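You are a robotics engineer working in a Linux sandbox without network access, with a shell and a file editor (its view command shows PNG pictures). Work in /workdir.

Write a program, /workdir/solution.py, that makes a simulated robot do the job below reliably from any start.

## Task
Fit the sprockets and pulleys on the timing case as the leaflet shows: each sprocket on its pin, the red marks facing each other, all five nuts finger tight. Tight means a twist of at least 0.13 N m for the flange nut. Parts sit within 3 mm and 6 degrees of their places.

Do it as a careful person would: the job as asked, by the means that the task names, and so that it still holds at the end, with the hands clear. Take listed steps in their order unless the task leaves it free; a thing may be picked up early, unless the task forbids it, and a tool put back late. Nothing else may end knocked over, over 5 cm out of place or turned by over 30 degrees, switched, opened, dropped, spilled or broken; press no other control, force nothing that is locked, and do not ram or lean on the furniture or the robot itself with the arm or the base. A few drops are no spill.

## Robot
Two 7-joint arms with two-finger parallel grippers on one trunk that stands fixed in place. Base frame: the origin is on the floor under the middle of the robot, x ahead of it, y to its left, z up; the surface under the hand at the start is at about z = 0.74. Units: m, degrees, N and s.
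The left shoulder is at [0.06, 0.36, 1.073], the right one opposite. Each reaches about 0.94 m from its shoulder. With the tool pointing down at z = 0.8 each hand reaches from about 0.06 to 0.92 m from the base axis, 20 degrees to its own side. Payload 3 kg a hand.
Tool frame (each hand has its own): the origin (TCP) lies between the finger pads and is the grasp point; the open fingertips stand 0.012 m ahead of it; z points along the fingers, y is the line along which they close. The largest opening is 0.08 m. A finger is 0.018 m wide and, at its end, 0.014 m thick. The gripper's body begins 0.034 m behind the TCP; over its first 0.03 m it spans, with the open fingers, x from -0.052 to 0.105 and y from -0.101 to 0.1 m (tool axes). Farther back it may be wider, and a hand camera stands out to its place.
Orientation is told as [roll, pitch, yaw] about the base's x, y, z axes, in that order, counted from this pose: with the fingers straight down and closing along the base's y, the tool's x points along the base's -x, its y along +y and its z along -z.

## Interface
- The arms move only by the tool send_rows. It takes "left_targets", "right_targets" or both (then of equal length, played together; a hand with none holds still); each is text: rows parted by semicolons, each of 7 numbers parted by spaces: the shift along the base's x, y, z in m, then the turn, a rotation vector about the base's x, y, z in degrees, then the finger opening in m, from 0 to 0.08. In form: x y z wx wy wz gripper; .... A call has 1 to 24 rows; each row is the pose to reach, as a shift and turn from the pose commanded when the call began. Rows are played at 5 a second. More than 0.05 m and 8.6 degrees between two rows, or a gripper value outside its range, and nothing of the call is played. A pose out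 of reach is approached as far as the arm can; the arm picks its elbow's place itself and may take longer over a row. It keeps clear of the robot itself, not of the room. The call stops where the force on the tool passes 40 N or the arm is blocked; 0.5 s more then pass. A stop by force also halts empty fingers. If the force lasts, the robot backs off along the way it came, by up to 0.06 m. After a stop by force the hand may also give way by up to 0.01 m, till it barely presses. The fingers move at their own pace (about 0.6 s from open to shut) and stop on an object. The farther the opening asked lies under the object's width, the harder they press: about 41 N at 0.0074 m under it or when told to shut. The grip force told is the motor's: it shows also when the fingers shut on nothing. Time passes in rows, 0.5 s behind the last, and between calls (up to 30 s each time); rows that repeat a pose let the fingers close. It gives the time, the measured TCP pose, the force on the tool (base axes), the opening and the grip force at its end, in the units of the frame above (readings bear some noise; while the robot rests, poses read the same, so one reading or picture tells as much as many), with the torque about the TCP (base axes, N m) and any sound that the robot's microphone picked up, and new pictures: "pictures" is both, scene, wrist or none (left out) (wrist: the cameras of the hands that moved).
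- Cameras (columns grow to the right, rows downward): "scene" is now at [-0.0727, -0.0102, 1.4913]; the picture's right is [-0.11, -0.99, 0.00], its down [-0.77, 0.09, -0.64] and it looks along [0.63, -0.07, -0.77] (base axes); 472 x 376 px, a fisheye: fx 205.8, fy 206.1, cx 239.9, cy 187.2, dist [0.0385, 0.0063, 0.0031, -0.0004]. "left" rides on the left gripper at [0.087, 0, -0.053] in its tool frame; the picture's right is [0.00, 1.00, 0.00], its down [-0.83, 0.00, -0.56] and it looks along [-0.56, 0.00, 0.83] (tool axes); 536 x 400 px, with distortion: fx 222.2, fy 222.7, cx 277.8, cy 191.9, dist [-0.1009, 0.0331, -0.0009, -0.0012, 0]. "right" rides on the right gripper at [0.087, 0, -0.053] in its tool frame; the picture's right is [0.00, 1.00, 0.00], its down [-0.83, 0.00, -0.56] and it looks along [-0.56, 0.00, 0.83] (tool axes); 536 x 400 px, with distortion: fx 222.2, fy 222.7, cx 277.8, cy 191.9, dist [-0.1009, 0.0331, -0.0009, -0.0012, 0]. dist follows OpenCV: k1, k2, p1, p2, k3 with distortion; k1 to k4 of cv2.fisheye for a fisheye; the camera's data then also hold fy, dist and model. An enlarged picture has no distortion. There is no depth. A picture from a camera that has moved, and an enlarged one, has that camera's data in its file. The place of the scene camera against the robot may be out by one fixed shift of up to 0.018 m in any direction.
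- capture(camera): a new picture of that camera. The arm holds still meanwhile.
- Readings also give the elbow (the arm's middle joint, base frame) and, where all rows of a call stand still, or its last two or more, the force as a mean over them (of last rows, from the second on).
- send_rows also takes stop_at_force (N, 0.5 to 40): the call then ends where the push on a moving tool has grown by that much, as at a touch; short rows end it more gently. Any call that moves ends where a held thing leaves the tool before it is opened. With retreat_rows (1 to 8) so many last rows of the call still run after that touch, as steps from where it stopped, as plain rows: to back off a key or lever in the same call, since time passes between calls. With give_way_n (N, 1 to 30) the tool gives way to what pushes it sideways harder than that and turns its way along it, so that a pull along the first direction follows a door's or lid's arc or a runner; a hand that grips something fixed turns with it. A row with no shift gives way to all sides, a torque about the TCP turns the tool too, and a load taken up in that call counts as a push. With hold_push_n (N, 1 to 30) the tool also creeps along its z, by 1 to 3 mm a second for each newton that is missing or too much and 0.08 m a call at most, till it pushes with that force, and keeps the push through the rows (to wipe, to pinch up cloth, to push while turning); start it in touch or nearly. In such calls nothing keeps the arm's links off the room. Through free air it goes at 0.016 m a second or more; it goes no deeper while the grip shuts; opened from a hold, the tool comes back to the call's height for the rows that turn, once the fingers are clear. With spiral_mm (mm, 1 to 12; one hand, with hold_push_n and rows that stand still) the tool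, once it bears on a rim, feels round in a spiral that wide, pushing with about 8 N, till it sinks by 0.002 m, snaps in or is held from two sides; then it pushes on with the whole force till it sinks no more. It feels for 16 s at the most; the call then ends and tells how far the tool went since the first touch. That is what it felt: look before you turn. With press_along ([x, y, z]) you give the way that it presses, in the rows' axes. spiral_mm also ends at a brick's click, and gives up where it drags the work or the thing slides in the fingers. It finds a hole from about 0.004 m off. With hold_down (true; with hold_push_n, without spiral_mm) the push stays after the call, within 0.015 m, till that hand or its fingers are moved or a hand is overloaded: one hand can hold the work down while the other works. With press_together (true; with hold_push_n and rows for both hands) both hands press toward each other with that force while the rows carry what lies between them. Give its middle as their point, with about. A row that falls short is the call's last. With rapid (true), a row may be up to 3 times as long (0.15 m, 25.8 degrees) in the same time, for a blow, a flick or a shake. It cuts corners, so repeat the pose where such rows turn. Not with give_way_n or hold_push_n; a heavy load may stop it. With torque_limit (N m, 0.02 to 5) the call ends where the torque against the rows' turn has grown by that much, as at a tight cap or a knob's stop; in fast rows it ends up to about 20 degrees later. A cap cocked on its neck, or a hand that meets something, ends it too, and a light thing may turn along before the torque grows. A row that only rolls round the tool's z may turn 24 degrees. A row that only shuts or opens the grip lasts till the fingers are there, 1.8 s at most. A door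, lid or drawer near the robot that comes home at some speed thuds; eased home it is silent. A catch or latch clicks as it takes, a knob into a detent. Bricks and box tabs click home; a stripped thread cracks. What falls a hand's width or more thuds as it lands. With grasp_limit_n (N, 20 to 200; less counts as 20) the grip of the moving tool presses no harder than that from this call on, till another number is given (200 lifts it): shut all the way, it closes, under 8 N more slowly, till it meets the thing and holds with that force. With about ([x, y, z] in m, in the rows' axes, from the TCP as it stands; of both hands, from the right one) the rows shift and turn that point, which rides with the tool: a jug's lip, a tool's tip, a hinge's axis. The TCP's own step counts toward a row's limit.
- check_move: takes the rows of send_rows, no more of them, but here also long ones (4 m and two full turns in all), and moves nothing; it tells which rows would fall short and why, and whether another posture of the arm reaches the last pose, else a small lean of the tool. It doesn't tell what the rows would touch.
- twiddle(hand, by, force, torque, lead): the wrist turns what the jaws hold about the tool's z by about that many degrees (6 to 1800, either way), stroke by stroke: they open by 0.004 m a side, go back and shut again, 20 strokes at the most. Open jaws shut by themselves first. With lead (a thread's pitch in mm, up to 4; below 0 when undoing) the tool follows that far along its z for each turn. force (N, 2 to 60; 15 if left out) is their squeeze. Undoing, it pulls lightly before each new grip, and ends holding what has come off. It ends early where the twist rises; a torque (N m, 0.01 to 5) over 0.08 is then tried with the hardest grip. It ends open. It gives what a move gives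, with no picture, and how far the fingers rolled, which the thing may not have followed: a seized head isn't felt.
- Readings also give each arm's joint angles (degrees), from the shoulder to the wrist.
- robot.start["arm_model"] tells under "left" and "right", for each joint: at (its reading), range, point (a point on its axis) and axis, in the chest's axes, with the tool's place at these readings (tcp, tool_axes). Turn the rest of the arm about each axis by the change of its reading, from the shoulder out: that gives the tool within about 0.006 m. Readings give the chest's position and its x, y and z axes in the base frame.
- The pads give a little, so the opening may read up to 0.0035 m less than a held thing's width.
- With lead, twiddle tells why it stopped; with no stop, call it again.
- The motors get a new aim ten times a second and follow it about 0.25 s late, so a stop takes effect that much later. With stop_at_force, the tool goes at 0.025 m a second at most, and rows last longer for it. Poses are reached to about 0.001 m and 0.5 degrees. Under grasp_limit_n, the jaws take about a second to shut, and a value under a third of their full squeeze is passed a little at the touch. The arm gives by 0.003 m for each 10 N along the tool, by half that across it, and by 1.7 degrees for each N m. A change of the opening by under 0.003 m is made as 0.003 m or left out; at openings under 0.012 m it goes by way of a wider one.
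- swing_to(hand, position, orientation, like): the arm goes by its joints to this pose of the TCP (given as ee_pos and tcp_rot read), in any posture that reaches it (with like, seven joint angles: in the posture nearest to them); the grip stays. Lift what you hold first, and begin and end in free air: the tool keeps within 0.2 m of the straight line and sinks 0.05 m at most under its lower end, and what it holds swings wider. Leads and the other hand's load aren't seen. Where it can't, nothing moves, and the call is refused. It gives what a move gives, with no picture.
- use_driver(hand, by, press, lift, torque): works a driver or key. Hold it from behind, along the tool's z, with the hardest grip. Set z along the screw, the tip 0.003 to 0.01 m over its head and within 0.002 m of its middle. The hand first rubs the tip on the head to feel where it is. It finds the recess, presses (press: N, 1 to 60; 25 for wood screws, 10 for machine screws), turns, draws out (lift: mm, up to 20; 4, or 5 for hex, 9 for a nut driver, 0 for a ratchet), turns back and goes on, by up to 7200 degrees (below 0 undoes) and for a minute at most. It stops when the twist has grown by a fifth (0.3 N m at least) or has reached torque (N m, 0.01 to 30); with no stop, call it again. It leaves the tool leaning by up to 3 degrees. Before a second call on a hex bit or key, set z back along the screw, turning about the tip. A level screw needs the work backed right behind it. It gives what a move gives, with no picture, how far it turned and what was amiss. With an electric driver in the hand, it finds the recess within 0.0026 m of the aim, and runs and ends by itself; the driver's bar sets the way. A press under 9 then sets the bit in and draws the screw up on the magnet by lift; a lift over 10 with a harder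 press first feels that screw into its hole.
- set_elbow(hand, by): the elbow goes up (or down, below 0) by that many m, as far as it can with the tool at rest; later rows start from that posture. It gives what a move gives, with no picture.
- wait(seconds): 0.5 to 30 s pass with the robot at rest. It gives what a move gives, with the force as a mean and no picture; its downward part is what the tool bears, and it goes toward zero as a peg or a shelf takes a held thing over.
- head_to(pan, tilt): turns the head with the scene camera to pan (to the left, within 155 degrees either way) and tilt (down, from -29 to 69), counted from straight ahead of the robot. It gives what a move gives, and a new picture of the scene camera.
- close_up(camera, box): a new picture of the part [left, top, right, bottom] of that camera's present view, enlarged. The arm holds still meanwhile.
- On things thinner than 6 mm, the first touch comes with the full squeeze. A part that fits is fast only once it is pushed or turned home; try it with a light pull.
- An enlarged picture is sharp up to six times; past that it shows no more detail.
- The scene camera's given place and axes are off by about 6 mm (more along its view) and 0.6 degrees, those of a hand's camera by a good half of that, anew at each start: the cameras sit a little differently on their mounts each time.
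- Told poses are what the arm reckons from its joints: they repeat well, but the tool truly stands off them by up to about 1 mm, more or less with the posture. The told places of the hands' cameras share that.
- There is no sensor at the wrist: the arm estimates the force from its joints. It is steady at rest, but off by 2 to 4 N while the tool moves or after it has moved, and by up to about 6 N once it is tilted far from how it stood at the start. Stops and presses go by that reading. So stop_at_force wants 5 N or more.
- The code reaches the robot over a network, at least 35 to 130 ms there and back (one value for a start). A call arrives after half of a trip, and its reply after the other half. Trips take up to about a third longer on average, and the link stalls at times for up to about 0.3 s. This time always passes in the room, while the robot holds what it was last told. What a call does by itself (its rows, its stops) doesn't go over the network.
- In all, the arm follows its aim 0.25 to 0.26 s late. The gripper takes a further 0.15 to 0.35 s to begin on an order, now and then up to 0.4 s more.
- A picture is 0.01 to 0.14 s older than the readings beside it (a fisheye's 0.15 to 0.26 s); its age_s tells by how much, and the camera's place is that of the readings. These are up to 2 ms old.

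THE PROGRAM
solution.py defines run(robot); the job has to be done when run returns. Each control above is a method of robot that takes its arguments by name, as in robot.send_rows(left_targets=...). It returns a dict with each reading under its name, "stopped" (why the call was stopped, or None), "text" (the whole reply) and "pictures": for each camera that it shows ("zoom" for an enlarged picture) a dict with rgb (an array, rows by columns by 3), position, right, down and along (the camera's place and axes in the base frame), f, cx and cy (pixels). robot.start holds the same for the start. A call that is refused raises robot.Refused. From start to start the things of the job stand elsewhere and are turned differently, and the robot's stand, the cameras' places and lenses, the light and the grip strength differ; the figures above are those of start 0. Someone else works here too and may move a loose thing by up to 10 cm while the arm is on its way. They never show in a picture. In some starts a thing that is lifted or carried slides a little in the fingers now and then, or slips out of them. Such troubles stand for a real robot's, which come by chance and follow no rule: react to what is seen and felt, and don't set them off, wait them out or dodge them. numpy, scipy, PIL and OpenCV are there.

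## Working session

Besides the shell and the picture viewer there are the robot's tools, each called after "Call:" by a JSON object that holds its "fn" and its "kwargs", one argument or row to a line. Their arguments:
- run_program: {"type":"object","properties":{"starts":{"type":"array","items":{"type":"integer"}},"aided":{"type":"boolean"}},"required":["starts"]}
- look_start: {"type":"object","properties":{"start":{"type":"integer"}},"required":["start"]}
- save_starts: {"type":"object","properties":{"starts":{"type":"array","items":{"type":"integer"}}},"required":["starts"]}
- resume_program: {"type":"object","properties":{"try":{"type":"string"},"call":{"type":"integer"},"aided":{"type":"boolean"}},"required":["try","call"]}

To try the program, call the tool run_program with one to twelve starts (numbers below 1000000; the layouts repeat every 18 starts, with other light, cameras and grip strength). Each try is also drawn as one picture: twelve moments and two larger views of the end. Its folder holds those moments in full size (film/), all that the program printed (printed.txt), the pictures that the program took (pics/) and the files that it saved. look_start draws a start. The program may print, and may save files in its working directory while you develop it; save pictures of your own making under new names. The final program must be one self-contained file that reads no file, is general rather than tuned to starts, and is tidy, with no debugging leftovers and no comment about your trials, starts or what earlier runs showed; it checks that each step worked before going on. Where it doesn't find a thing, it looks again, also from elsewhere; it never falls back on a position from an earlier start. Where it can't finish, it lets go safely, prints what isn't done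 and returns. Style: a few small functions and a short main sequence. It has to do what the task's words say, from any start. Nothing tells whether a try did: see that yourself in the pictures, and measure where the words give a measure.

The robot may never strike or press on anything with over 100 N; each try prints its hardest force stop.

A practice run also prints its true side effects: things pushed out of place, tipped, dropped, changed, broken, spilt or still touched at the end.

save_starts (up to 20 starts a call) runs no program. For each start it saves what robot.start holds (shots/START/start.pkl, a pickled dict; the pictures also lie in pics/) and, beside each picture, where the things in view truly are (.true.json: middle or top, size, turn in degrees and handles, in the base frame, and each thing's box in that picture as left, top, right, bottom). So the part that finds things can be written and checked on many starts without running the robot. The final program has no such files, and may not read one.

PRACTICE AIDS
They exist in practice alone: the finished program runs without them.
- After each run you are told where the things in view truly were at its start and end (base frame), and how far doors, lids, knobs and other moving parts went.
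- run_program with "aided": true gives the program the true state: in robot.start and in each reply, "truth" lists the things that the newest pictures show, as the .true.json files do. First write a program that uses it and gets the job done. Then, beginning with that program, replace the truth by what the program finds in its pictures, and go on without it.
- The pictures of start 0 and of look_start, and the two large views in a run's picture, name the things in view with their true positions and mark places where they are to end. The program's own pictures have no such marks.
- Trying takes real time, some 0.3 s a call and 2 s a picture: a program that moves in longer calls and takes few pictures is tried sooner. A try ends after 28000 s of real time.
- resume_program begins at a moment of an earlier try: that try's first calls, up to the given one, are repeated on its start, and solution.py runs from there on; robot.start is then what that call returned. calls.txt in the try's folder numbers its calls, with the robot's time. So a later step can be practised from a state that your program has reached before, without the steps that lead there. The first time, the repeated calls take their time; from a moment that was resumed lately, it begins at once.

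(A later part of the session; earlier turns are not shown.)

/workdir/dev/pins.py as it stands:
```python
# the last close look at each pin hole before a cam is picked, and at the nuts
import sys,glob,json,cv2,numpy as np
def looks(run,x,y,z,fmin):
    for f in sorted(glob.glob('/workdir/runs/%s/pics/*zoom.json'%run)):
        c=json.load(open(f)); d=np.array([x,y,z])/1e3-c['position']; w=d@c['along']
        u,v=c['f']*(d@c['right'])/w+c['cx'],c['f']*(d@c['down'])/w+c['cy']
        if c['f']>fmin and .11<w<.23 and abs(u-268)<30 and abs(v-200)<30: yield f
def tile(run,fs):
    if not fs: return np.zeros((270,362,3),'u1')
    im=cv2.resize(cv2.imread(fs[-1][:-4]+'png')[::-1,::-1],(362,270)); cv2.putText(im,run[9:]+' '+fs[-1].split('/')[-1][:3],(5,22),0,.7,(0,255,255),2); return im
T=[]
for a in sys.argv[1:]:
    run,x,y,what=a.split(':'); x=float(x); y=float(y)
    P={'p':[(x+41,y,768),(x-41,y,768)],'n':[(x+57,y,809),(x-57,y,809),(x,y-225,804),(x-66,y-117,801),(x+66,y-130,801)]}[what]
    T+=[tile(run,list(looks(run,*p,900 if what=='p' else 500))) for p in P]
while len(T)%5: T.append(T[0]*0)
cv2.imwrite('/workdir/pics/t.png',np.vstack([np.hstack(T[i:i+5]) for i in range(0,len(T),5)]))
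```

Call:
{"fn": "run_program", "kwargs": {
  "starts": [230,231,232,233,234,235,236,237,238,239,240,241]
}}

```text
start 230: the program ran to its end; ended at 1623 s after 585 calls; force stops 1, the hardest at 40 N; side effects: none; picture: runs/044_start230/film.png
truly, at the start (base frame, m): drive pin middle [0.583, 0.292, 0.752], turned -11.0 degrees; cam sprocket middle [0.428, 0.187, 0.755], turned 151.0 degrees; sprocket washer middle [0.79, 0.488, 0.756], turned -104.0 degrees; drive pin middle [0.548, 0.363, 0.752], turned 60.0 degrees; cam sprocket middle [0.72, 0.277, 0.755], turned 38.0 degrees; sprocket washer middle [0.776, 0.434, 0.756], turned -104.0 degrees; crank sprocket middle [0.535, -0.408, 0.753], turned -177.0 degrees; belt guide middle [0.833, -0.286, 0.756], turned -101.0 degrees; idler pulley middle [0.694, -0.444, 0.753], turned -13.0 degrees; tensioner pulley middle [0.74, -0.138, 0.753], turned -34.0 degrees; flange nut middle [0.628, -0.276, 0.746], turned 99.0 degrees; flange nut middle [0.75, -0.219, 0.746], turned -4.0 degrees; flange nut middle [0.515, -0.32, 0.746], turned 114.0 degrees; flange nut middle [0.589, -0.086, 0.746], turned -106.0 degrees; flange nut middle [0.729, -0.285, 0.746], turned -37.0 degrees; pin rack middle [0.6, 0.445, 0.748], turned -90.0 degrees
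truly, at the end (base frame, m): drive pin middle [0.701, 0.163, 0.768], turned -7.0 degrees; cam sprocket middle [0.603, 0.163, 0.783], turned -2.0 degrees; sprocket washer middle [0.603, 0.163, 0.8], turned -134.0 degrees; drive pin middle [0.619, 0.163, 0.768], turned -123.0 degrees; cam sprocket middle [0.717, 0.163, 0.783], turned 178.0 degrees; sprocket washer middle [0.717, 0.162, 0.8], turned -174.0 degrees; crank sprocket middle [0.66, -0.062, 0.781], turned -88.0 degrees; belt guide middle [0.66, -0.062, 0.796], turned -91.0 degrees; idler pulley middle [0.726, 0.033, 0.781], turned 26.0 degrees; tensioner pulley middle [0.594, 0.046, 0.781], turned 6.0 degrees; flange nut middle [0.66, -0.062, 0.804], turned 99.0 degrees; flange nut middle [0.603, 0.163, 0.809], turned -11.0 degrees; flange nut middle [0.726, 0.033, 0.801], turned 120.0 degrees; flange nut middle [0.717, 0.163, 0.809], turned -10.0 degrees; flange nut middle [0.594, 0.046, 0.801], turned 10.0 degrees; pin rack middle [0.6, 0.445, 0.748], turned -90.0 degrees
cam sprocket at the near cam stud: the fingers met something on the way down

start 231: the program ran to its end; ended at 1630 s after 579 calls; force stops 0; side effects: none; picture: runs/044_start231/film.png
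truly, at the start (base frame, m): drive pin middle [0.616, 0.441, 0.752], turned 96.0 degrees; cam sprocket middle [0.497, 0.219, 0.755], turned 163.0 degrees; sprocket washer middle [0.674, 0.39, 0.756], turned -85.0 degrees; drive pin middle [0.807, 0.09, 0.752], turned -28.0 degrees; cam sprocket middle [0.798, 0.263, 0.755], turned -94.0 degrees; sprocket washer middle [0.679, 0.334, 0.756], turned -85.0 degrees; crank sprocket middle [0.773, -0.284, 0.753], turned -93.0 degrees; belt guide middle [0.882, -0.381, 0.756], turned -122.0 degrees; idler pulley middle [0.565, -0.26, 0.753], turned 73.0 degrees; tensioner pulley middle [0.655, -0.505, 0.753], turned 173.0 degrees; flange nut middle [0.609, -0.187, 0.746], turned 147.0 degrees; flange nut middle [0.71, -0.433, 0.746], turned -113.0 degrees; flange nut middle [0.656, -0.392, 0.746], turned -14.0 degrees; flange nut middle [0.497, -0.146, 0.746], turned 101.0 degrees; flange nut middle [0.611, -0.36, 0.746], turned 129.0 degrees; pin rack middle [0.6, 0.345, 0.748], turned -90.0 degrees
truly, at the end (base frame, m): drive pin middle [0.619, 0.063, 0.768], turned -98.0 degrees; cam sprocket middle [0.603, 0.063, 0.783], turned 1.0 degrees; sprocket washer middle [0.603, 0.062, 0.8], turned -115.0 degrees; drive pin middle [0.701, 0.063, 0.768], turned -10.0 degrees; cam sprocket middle [0.717, 0.063, 0.783], turned -179.0 degrees; sprocket washer middle [0.717, 0.062, 0.8], turned -56.0 degrees; crank sprocket middle [0.66, -0.162, 0.781], turned -88.0 degrees; belt guide middle [0.66, -0.162, 0.796], turned -105.0 degrees; idler pulley middle [0.726, -0.067, 0.781], turned 83.0 degrees; tensioner pulley middle [0.594, -0.054, 0.781], turned -148.0 degrees; flange nut middle [0.717, 0.063, 0.809], turned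 -113.0 degrees; flange nut middle [0.726, -0.067, 0.801], turned -70.0 degrees; flange nut middle [0.594, -0.054, 0.801], turned -1.0 degrees; flange nut middle [0.603, 0.063, 0.809], turned 110.0 degrees; flange nut middle [0.66, -0.162, 0.804], turned 151.0 degrees

start 232: the program ran to its end; ended at 1671 s after 589 calls; force stops 0; side effects: none; picture: runs/044_start232/film.png
truly, at the start (base frame, m): drive pin middle [0.69, 0.276, 0.752], turned -86.0 degrees; cam sprocket middle [0.477, 0.299, 0.755], turned 118.0 degrees; sprocket washer middle [0.688, 0.516, 0.756], turned -103.0 degrees; drive pin middle [0.445, 0.438, 0.752], turned -21.0 degrees; cam sprocket middle [0.789, 0.378, 0.755], turned -5.0 degrees; sprocket washer middle [0.676, 0.461, 0.756], turned -103.0 degrees; crank sprocket middle [0.497, -0.209, 0.753], turned -163.0 degrees; belt guide middle [0.753, -0.185, 0.756], turned -63.0 degrees; idler pulley middle [0.766, -0.063, 0.753], turned -103.0 degrees; tensioner pulley middle [0.471, -0.038, 0.753], turned -3.0 degrees; flange nut middle [0.554, -0.103, 0.746], turned -171.0 degrees; flange nut middle [0.813, -0.416, 0.746], turned 145.0 degrees; flange nut middle [0.749, -0.315, 0.746], turned -106.0 degrees; flange nut middle [0.654, -0.203, 0.746], turned -75.0 degrees; flange nut middle [0.675, -0.403, 0.746], turned 44.0 degrees; guide rest middle [0.753, -0.185, 0.747], turned -63.0 degrees
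truly, at the end (base frame, m): drive pin middle [0.701, 0.163, 0.768], turned -77.0 degrees; cam sprocket middle [0.603, 0.163, 0.783], turned -1.0 degrees; sprocket washer middle [0.603, 0.163, 0.8], turned -133.0 degrees; drive pin middle [0.619, 0.163, 0.768], turned 150.0 degrees; cam sprocket middle [0.717, 0.163, 0.783], turned -177.0 degrees; sprocket washer middle [0.717, 0.162, 0.8], turned -174.0 degrees; crank sprocket middle [0.66, -0.062, 0.781], turned -88.0 degrees; belt guide middle [0.66, -0.061, 0.796], turned -52.0 degrees; idler pulley middle [0.726, 0.033, 0.781], turned -43.0 degrees; tensioner pulley middle [0.594, 0.046, 0.781], turned -2.0 degrees; flange nut middle [0.717, 0.163, 0.809], turned 170.0 degrees; flange nut middle [0.726, 0.033, 0.801], turned 60.0 degrees; flange nut middle [0.66, -0.062, 0.804], turned -81.0 degrees; flange nut middle [0.603, 0.163, 0.809], turned -120.0 degrees; flange nut middle [0.594, 0.046, 0.801], turned 70.0 degrees; pin rack middle [0.6, 0.445, 0.748], turned -90.0 degrees
crank sprocket at the crank stud: the fingers did not get hold of it

start 233: the program ran to its end; ended at 1735 s after 589 calls; force stops 0; side effects: none; picture: runs/044_start233/film.png
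truly, at the start (base frame, m): drive pin middle [0.612, 0.426, 0.752], turned -122.0 degrees; cam sprocket middle [0.473, 0.224, 0.755], turned 90.0 degrees; sprocket washer middle [0.745, 0.414, 0.756], turned -96.0 degrees; drive pin middle [0.74, 0.533, 0.752], turned -93.0 degrees; cam sprocket middle [0.7, 0.227, 0.755], turned -56.0 degrees; sprocket washer middle [0.739, 0.359, 0.756], turned -96.0 degrees; crank sprocket middle [0.631, -0.221, 0.753], turned -13.0 degrees; belt guide middle [0.729, -0.387, 0.756], turned -95.0 degrees; idler pulley middle [0.543, -0.353, 0.753], turned 67.0 degrees; tensioner pulley middle [0.912, -0.291, 0.753], turned -59.0 degrees; flange nut middle [0.689, -0.158, 0.746], turned 175.0 degrees; flange nut middle [0.492, -0.091, 0.746], turned -162.0 degrees; flange nut middle [0.724, -0.494, 0.746], turned 120.0 degrees; flange nut middle [0.731, 0.002, 0.746], turned 77.0 degrees; flange nut middle [0.61, -0.312, 0.746], turned -87.0 degrees; guide rest middle [0.729, -0.387, 0.747], turned -95.0 degrees
truly, at the end (base frame, m): drive pin middle [0.651, 0.113, 0.768], turned -128.0 degrees; cam sprocket middle [0.553, 0.113, 0.783], turned -1.0 degrees; sprocket washer middle [0.553, 0.113, 0.8], turned -125.0 degrees; drive pin middle [0.569, 0.113, 0.768], turned 75.0 degrees; cam sprocket middle [0.667, 0.113, 0.783], turned -178.0 degrees; sprocket washer middle [0.667, 0.113, 0.8], turned -166.0 degrees; crank sprocket middle [0.61, -0.112, 0.781], turned -87.0 degrees; belt guide middle [0.61, -0.112, 0.796], turned -76.0 degrees; idler pulley middle [0.676, -0.017, 0.781], turned 97.0 degrees; tensioner pulley middle [0.544, -0.004, 0.781], turned -19.0 degrees; flange nut middle [0.553, 0.113, 0.809],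 turned 50.0 degrees; flange nut middle [0.667, 0.113, 0.809], turned 169.0 degrees; flange nut middle [0.676, -0.017, 0.801], turned -179.0 degrees; flange nut middle [0.61, -0.112, 0.804], turned 91.0 degrees; flange nut middle [0.544, -0.004, 0.801], turned -60.0 degrees; pin rack middle [0.55, 0.395, 0.748], turned -90.0 degrees

start 234: the program ran to its end; ended at 1731 s after 629 calls; force stops 2, the hardest at 40 N; side effects: none; picture: runs/044_start234/film.png
truly, at the start (base frame, m): drive pin middle [0.781, 0.14, 0.752], turned 49.0 degrees; cam sprocket middle [0.53, 0.13, 0.755], turned -122.0 degrees; sprocket washer middle [0.718, 0.338, 0.756], turned -86.0 degrees; drive pin middle [0.671, 0.192, 0.752], turned -4.0 degrees; cam sprocket middle [0.846, 0.302, 0.755], turned 172.0 degrees; sprocket washer middle [0.722, 0.282, 0.756], turned -86.0 degrees; crank sprocket middle [0.699, -0.605, 0.753], turned -149.0 degrees; belt guide middle [0.935, -0.398, 0.756], turned -80.0 degrees; idler pulley middle [0.565, -0.293, 0.753], turned 177.0 degrees; tensioner pulley middle [0.812, -0.184, 0.753], turned -157.0 degrees; flange nut middle [0.746, -0.351, 0.746], turned 149.0 degrees; flange nut middle [0.649, -0.434, 0.746], turned -80.0 degrees; flange nut middle [0.765, -0.528, 0.746], turned -156.0 degrees; flange nut middle [0.843, -0.383, 0.746], turned 30.0 degrees; flange nut middle [0.637, -0.347, 0.746], turned -135.0 degrees; pin rack middle [0.65, 0.295, 0.748], turned -90.0 degrees
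truly, at the end (base frame, m): drive pin middle [0.751, 0.013, 0.768], turned 58.0 degrees; cam sprocket middle [0.767, 0.013, 0.783], turned 179.0 degrees; sprocket washer middle [0.653, 0.013, 0.8], turned -112.0 degrees; drive pin middle [0.669, 0.013, 0.768], turned -167.0 degrees; cam sprocket middle [0.653, 0.013, 0.783], turned 0.0 degrees; sprocket washer middle [0.766, 0.013, 0.8], turned -68.0 degrees; crank sprocket middle [0.71, -0.212, 0.781], turned -87.0 degrees; belt guide middle [0.71, -0.213, 0.796], turned -129.0 degrees; idler pulley middle [0.776, -0.118, 0.781], turned -173.0 degrees; tensioner pulley middle [0.644, -0.104, 0.781], turned -97.0 degrees; flange nut middle [0.767, 0.013, 0.809], turned 165.0 degrees; flange nut middle [0.644, -0.104, 0.801], turned -70.0 degrees; flange nut middle [0.776, -0.117, 0.801], turned -70.0 degrees; flange nut middle [0.71, -0.212, 0.804], turned 25.0 degrees; flange nut middle [0.653, 0.013, 0.809], turned -136.0 degrees
flange nut at the idler stud: the right hand was stopped: stopped in row 5 (right hand): the held thing left the tool; the commanded pose is now the measured one

start 235: the program ran to its end; ended at 1591 s after 593 calls; force stops 0; side effects: none; picture: runs/044_start235/film.png
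truly, at the start (base frame, m): drive pin middle [0.62, 0.517, 0.752], turned 141.0 degrees; cam sprocket middle [0.44, 0.337, 0.755], turned -178.0 degrees; sprocket washer middle [0.642, 0.384, 0.756], turned -67.0 degrees; drive pin middle [0.732, 0.048, 0.752], turned 96.0 degrees; cam sprocket middle [0.672, 0.198, 0.755], turned 90.0 degrees; sprocket washer middle [0.664, 0.333, 0.756], turned -67.0 degrees; crank sprocket middle [0.449, -0.454, 0.753], turned 7.0 degrees; belt guide middle [0.681, -0.448, 0.756], turned -124.0 degrees; idler pulley middle [0.581, -0.349, 0.753], turned -89.0 degrees; tensioner pulley middle [0.386, -0.036, 0.753], turned -54.0 degrees; flange nut middle [0.718, -0.565, 0.746], turned 177.0 degrees; flange nut middle [0.694, -0.146, 0.746], turned -64.0 degrees; flange nut middle [0.772, -0.302, 0.746], turned -5.0 degrees; flange nut middle [0.653, -0.264, 0.746], turned -2.0 degrees; flange nut middle [0.462, -0.079, 0.746], turned -55.0 degrees; guide rest middle [0.681, -0.448, 0.747], turned -124.0 degrees
truly, at the end (base frame, m): drive pin middle [0.569, 0.063, 0.768], turned -56.0 degrees; cam sprocket middle [0.553, 0.063, 0.783], turned 1.0 degrees; sprocket washer middle [0.554, 0.063, 0.8], turned -98.0 degrees; cam sprocket middle [0.667, 0.063, 0.783], turned 177.0 degrees; sprocket washer middle [0.668, 0.063, 0.8], turned -57.0 degrees; crank sprocket middle [0.61, -0.162, 0.781], turned -88.0 degrees; belt guide middle [0.611, -0.162, 0.796], turned -94.0 degrees; idler pulley middle [0.676, -0.067, 0.781], turned -69.0 degrees; tensioner pulley middle [0.544, -0.054, 0.781], turned -48.0 degrees; flange nut middle [0.676, -0.067, 0.801], turned -130.0 degrees; flange nut middle [0.667, 0.063, 0.809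], turned -26.0 degrees; flange nut middle [0.544, -0.054, 0.801], turned 119.0 degrees; flange nut middle [0.61, -0.162, 0.804], turned 24.0 degrees; flange nut middle [0.553, 0.063, 0.809], turned -76.0 degrees; pin rack middle [0.55, 0.345, 0.748], turned -90.0 degrees
tensioner pulley at the tensioner stud: the left hand was stopped: stopped in row 5 (left hand): the held thing left the tool; the commanded pose is now the measured one

start 236: the program ran to its end; ended at 1587 s after 579 calls; force stops 0; side effects: none; picture: runs/044_start236/film.png
truly, at the start (base frame, m): drive pin middle [0.761, 0.415, 0.752], turned -161.0 degrees; cam sprocket middle [0.45, 0.204, 0.755], turned 24.0 degrees; sprocket washer middle [0.627, 0.44, 0.756], turned -84.0 degrees; drive pin middle [0.71, 0.371, 0.752], turned -98.0 degrees; cam sprocket middle [0.68, 0.278, 0.755], turned -110.0 degrees; sprocket washer middle [0.633, 0.385, 0.756], turned -84.0 degrees; crank sprocket middle [0.737, -0.5, 0.753], turned 104.0 degrees; belt guide middle [0.767, -0.37, 0.756], turned -114.0 degrees; idler pulley middle [0.673, -0.152, 0.753], turned -54.0 degrees; tensioner pulley middle [0.599, -0.281, 0.753], turned 79.0 degrees; flange nut middle [0.453, 0.076, 0.746], turned -116.0 degrees; flange nut middle [0.441, -0.42, 0.746], turned 34.0 degrees; flange nut middle [0.392, -0.04, 0.746], turned -128.0 degrees; flange nut middle [0.84, -0.211, 0.746], turned 97.0 degrees; flange nut middle [0.537, -0.465, 0.746], turned -146.0 degrees; timing leaflet middle [0.866, 0.039, 0.873], turned -91.0 degrees
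truly, at the end (base frame, m): drive pin middle [0.569, 0.113, 0.768], turned 12.0 degrees; cam sprocket middle [0.553, 0.113, 0.783], turned -2.0 degrees; sprocket washer middle [0.553, 0.112, 0.8], turned -124.0 degrees; drive pin middle [0.651, 0.113, 0.768], turned -98.0 degrees; cam sprocket middle [0.667, 0.113, 0.783], turned -180.0 degrees; sprocket washer middle [0.667, 0.113, 0.8], turned -58.0 degrees; crank sprocket middle [0.61, -0.112, 0.781], turned -87.0 degrees; belt guide middle [0.611, -0.112, 0.796], turned -91.0 degrees; idler pulley middle [0.676, -0.017, 0.781], turned -14.0 degrees; tensioner pulley middle [0.544, -0.004, 0.781], turned 99.0 degrees; flange nut middle [0.667, 0.113, 0.809], turned -129.0 degrees; flange nut middle [0.544, -0.004, 0.801], turned 60.0 degrees; flange nut middle [0.61, -0.112, 0.804], turned 39.0 degrees; flange nut middle [0.676, -0.017, 0.801], turned -120.0 degrees; pin rack middle [0.55, 0.395, 0.748], turned -90.0 degrees

start 237: the program ran to its end; ended at 1733 s after 609 calls; force stops 0; side effects: none; picture: runs/044_start237/film.png
truly, at the start (base frame, m): drive pin middle [0.36, 0.149, 0.752], turned 44.0 degrees; cam sprocket middle [0.471, 0.382, 0.755], turned 91.0 degrees; sprocket washer middle [0.642, 0.523, 0.756], turned -96.0 degrees; drive pin middle [0.807, 0.42, 0.752], turned 94.0 degrees; cam sprocket middle [0.642, 0.353, 0.755], turned -90.0 degrees; sprocket washer middle [0.635, 0.467, 0.756], turned -96.0 degrees; crank sprocket middle [0.593, -0.225, 0.753], turned 157.0 degrees; belt guide middle [0.782, -0.233, 0.756], turned -84.0 degrees; idler pulley middle [0.7, -0.004, 0.753], turned -51.0 degrees; tensioner pulley middle [0.418, 0.07, 0.753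], turned -148.0 degrees; flange nut middle [0.589, -0.109, 0.746], turned -22.0 degrees; flange nut middle [0.448, -0.097, 0.746], turned 149.0 degrees; flange nut middle [0.514, -0.292, 0.746], turned -103.0 degrees; flange nut middle [0.486, 0.023, 0.746], turned -17.0 degrees; flange nut middle [0.706, -0.168, 0.746], turned -67.0 degrees; guide rest middle [0.782, -0.233, 0.747], turned -84.0 degrees
truly, at the end (base frame, m): drive pin middle [0.651, 0.213, 0.768], turned 80.0 degrees; cam sprocket middle [0.553, 0.213, 0.783], turned -2.0 degrees; sprocket washer middle [0.553, 0.214, 0.8], turned -126.0 degrees; drive pin middle [0.569, 0.213, 0.768], turned -119.0 degrees; cam sprocket middle [0.667, 0.213, 0.783], turned -177.0 degrees; sprocket washer middle [0.667, 0.213, 0.8], turned -151.0 degrees; crank sprocket middle [0.61, -0.012, 0.781], turned -92.0 degrees; belt guide middle [0.609, -0.011, 0.796], turned -64.0 degrees; idler pulley middle [0.676, 0.083, 0.781], turned -51.0 degrees; tensioner pulley middle [0.544, 0.096, 0.781], turned -157.0 degrees; flange nut middle [0.553, 0.213, 0.809], turned -58.0 degrees; flange nut middle [0.544, 0.096, 0.801], turned -177.0 degrees; flange nut middle [0.676, 0.083, 0.801], turned -61.0 degrees; flange nut middle [0.667, 0.213, 0.809], turned -56.0 degrees; flange nut middle [0.61, -0.012, 0.804], turned -77.0 degrees; pin rack middle [0.55, 0.495, 0.748], turned -90.0 degrees
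drive pin at the far cam stud: it is not where it was seen

start 238: the program ran to its end; ended at 1635 s after 571 calls; force stops 0; side effects: none; picture: runs/044_start238/film.png
truly, at the start (base frame, m): drive pin middle [0.734, 0.35, 0.752], turned 68.0 degrees; cam sprocket middle [0.515, 0.155, 0.755], turned 139.0 degrees; sprocket washer middle [0.676, 0.416, 0.756], turned -85.0 degrees; drive pin middle [0.79, 0.154, 0.752], turned 53.0 degrees; cam sprocket middle [0.84, 0.337, 0.755], turned 68.0 degrees; sprocket washer middle [0.681, 0.36, 0.756], turned -85.0 degrees; crank sprocket middle [0.597, -0.283, 0.753], turned -60.0 degrees; belt guide middle [0.773, -0.345, 0.756], turned -101.0 degrees; idler pulley middle [0.716, -0.222, 0.753], turned 33.0 degrees; tensioner pulley middle [0.458, -0.089, 0.753], turned -166.0 degrees; flange nut middle [0.766, -0.515, 0.746], turned -101.0 degrees; flange nut middle [0.706, -0.427, 0.746], turned -148.0 degrees; flange nut middle [0.891, -0.335, 0.746], turned 87.0 degrees; flange nut middle [0.605, -0.369, 0.746], turned 177.0 degrees; flange nut middle [0.546, -0.363, 0.746], turned 5.0 degrees; guide rest middle [0.773, -0.345, 0.747], turned -101.0 degrees
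truly, at the end (base frame, m): drive pin middle [0.701, 0.063, 0.768], turned 69.0 degrees; cam sprocket middle [0.717, 0.063, 0.783], turned -179.0 degrees; sprocket washer middle [0.603, 0.062, 0.8], turned -115.0 degrees; drive pin middle [0.619, 0.063, 0.768], turned 147.0 degrees; cam sprocket middle [0.603, 0.063, 0.783], turned -1.0 degrees; sprocket washer middle [0.717, 0.062, 0.8], turned -65.0 degrees; crank sprocket middle [0.66, -0.162, 0.781], turned -88.0 degrees; belt guide middle [0.66, -0.162, 0.796], turned -82.0 degrees; idler pulley middle [0.726, -0.067, 0.781], turned 63.0 degrees; tensioner pulley middle [0.594, -0.054, 0.781], turned -166.0 degrees; flange nut middle [0.726, -0.067, 0.801], turned -70.0 degrees; flange nut middle [0.594, -0.054, 0.801], turned -120.0 degrees; flange nut middle [0.717, 0.063, 0.809], turned 44.0 degrees; flange nut middle [0.66, -0.162, 0.804], turned 154.0 degrees; flange nut middle [0.603, 0.063, 0.809], turned -6.0 degrees

start 239: the program ran to its end; ended at 1622 s after 561 calls; force stops 0; side effects: none; picture: runs/044_start239/film.png
truly, at the start (base frame, m): cam sprocket middle [0.529, 0.22, 0.755], turned -13.0 degrees; sprocket washer middle [0.668, 0.382, 0.756], turned -101.0 degrees; drive pin middle [0.655, 0.166, 0.752], turned -2.0 degrees; cam sprocket middle [0.809, 0.388, 0.755], turned 31.0 degrees; sprocket washer middle [0.657, 0.327, 0.756], turned -101.0 degrees; crank sprocket middle [0.544, -0.201, 0.753], turned -141.0 degrees; belt guide middle [0.706, -0.422, 0.756], turned -118.0 degrees; idler pulley middle [0.673, -0.283, 0.753], turned -6.0 degrees; tensioner pulley middle [0.682, -0.198, 0.753], turned 173.0 degrees; flange nut middle [0.454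, -0.124, 0.746], turned 50.0 degrees; flange nut middle [0.415, -0.373, 0.746], turned 95.0 degrees; flange nut middle [0.619, -0.506, 0.746], turned -67.0 degrees; flange nut middle [0.806, -0.336, 0.746], turned -175.0 degrees; flange nut middle [0.807, -0.239, 0.746], turned -111.0 degrees; timing leaflet middle [0.871, 0.02, 0.873], turned -92.0 degrees; guide rest middle [0.706, -0.422, 0.747], turned -118.0 degrees
truly, at the end (base frame, m): cam sprocket middle [0.667, 0.063, 0.783], turned 179.0 degrees; sprocket washer middle [0.553, 0.063, 0.8], turned -132.0 degrees; drive pin middle [0.651, 0.063, 0.768], turned 16.0 degrees; cam sprocket middle [0.553, 0.063, 0.783], turned -2.0 degrees; sprocket washer middle [0.667, 0.064, 0.8], turned -171.0 degrees; crank sprocket middle [0.61, -0.162, 0.781], turned -88.0 degrees; belt guide middle [0.61, -0.162, 0.796], turned -96.0 degrees; idler pulley middle [0.676, -0.067, 0.781], turned 24.0 degrees; tensioner pulley middle [0.544, -0.054, 0.781], turned -157.0 degrees; flange nut middle [0.667, 0.063, 0.809], turned 43.0 degrees; flange nut middle [0.544, -0.054, 0.801], turned 120.0 degrees; flange nut middle [0.676, -0.067, 0.801], turned -10.0 degrees; flange nut middle [0.61, -0.162, 0.804], turned 156.0 degrees; flange nut middle [0.553, 0.063, 0.809], turned -75.0 degrees; pin rack middle [0.55, 0.345, 0.748], turned -90.0 degrees

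start 240: the program ran to its end; ended at 1716 s after 634 calls; force stops 0; side effects: none; picture: runs/044_start240/film.png
truly, at the start (base frame, m): drive pin middle [0.688, 0.13, 0.744], turned 93.0 degrees; cam sprocket middle [0.508, 0.147, 0.755], turned -146.0 degrees; sprocket washer middle [0.686, 0.385, 0.756], turned -92.0 degrees; cam sprocket middle [0.711, 0.241, 0.755], turned -91.0 degrees; sprocket washer middle [0.684, 0.329, 0.756], turned -92.0 degrees; crank sprocket middle [0.582, -0.327, 0.753], turned 123.0 degrees; belt guide middle [0.85, -0.342, 0.756], turned -115.0 degrees; idler pulley middle [0.679, -0.551, 0.753], turned 164.0 degrees; tensioner pulley middle [0.581, -0.22, 0.753], turned 100.0 degrees; flange nut middle [0.541, -0.086, 0.746], turned -138.0 degrees; flange nut middle [0.608, -0.451, 0.746], turned -157.0 degrees; flange nut middle [0.78, -0.16, 0.746], turned -86.0 degrees; flange nut middle [0.706, -0.281, 0.746], turned 107.0 degrees; flange nut middle [0.8, -0.071, 0.746], turned 7.0 degrees; pin rack middle [0.6, 0.345, 0.748], turned -90.0 degrees; guide rest middle [0.85, -0.342, 0.747], turned -115.0 degrees
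truly, at the end (base frame, m): drive pin middle [0.701, 0.063, 0.768], turned -56.0 degrees; cam sprocket middle [0.603, 0.063, 0.783], turned 2.0 degrees; sprocket washer middle [0.604, 0.063, 0.8], turned -122.0 degrees; cam sprocket middle [0.717, 0.063, 0.783], turned -178.0 degrees; sprocket washer middle [0.717, 0.063, 0.8], turned -62.0 degrees; crank sprocket middle [0.66, -0.162, 0.781], turned -87.0 degrees; belt guide middle [0.66, -0.162, 0.796], turned -153.0 degrees; idler pulley middle [0.726, -0.067, 0.781], turned -156.0 degrees; tensioner pulley middle [0.594, -0.054, 0.781], turned 100.0 degrees; flange nut middle [0.603, 0.063, 0.809], turned -19.0 degrees; flange nut middle [0.726, -0.067, 0.801], turned -130.0 degrees; flange nut middle [0.717, 0.063, 0.809], turned -80.0 degrees; flange nut middle [0.66, -0.162, 0.804], turned 34.0 degrees; flange nut middle [0.594, -0.054, 0.801], turned 49.0 degrees

start 241: the program ran to its end; ended at 1529 s after 560 calls; force stops 0; side effects: none; picture: runs/044_start241/film.png
truly, at the start (base frame, m): drive pin middle [0.644, 0.418, 0.752], turned 152.0 degrees; cam sprocket middle [0.38, 0.097, 0.755], turned 9.0 degrees; sprocket washer middle [0.645, 0.325, 0.756], turned -88.0 degrees; drive pin middle [0.545, 0.184, 0.752], turned 30.0 degrees; cam sprocket middle [0.752, 0.306, 0.755], turned -162.0 degrees; sprocket washer middle [0.646, 0.269, 0.756], turned -88.0 degrees; crank sprocket middle [0.394, -0.374, 0.753], turned 45.0 degrees; belt guide middle [0.713, -0.273, 0.756], turned -105.0 degrees; idler pulley middle [0.811, -0.289, 0.753], turned 46.0 degrees; tensioner pulley middle [0.634, -0.384, 0.753], turned -157.0 degrees; flange nut middle [0.464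, -0.068, 0.746], turned 12.0 degrees; flange nut middle [0.55, -0.179, 0.746], turned 30.0 degrees; flange nut middle [0.633, -0.28, 0.746], turned -58.0 degrees; flange nut middle [0.619, -0.472, 0.746], turned 68.0 degrees; flange nut middle [0.431, -0.31, 0.746], turned 177.0 degrees; guide rest middle [0.713, -0.273, 0.747], turned -105.0 degrees
truly, at the end (base frame, m): drive pin middle [0.569, 0.113, 0.768], turned -33.0 degrees; cam sprocket middle [0.553, 0.113, 0.783], turned 0.0 degrees; sprocket washer middle [0.553, 0.113, 0.8], turned -118.0 degrees; drive pin middle [0.651, 0.113, 0.768], turned 104.0 degrees; cam sprocket middle [0.667, 0.113, 0.783], turned -179.0 degrees; sprocket washer middle [0.667, 0.113, 0.8], turned -49.0 degrees; crank sprocket middle [0.61, -0.112, 0.781], turned -87.0 degrees; belt guide middle [0.611, -0.112, 0.796], turned -94.0 degrees; idler pulley middle [0.676, -0.017, 0.781], turned -4.0 degrees; tensioner pulley middle [0.544, -0.004, 0.781], turned -117.0 degrees; flange nut middle [0.667, 0.113, 0.809], turned -12.0 degrees; flange nut middle [0.553, 0.113, 0.809], turned 49.0 degrees; flange nut middle [0.61, -0.112, 0.804], turned -80.0 degrees; flange nut middle [0.676, -0.017, 0.801], turned 120.0 degrees; flange nut middle [0.544, -0.004, 0.801], turned -170.0 degrees; pin rack middle [0.55, 0.395, 0.748], turned -90.0 degrees
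```

```bash
cd /workdir/dev; sed -i 's/abs(u-268)<30 and abs(v-200)<30/abs(u-268)<60 and abs(v-200)<60/; s/900 if what/950 if what/' pins.py; python pins.py 044_start236:610:113:n 044_start235:610:63:p 044_start239:610:63:p 044_start240:660:63:p
```

```text
(no output)
```

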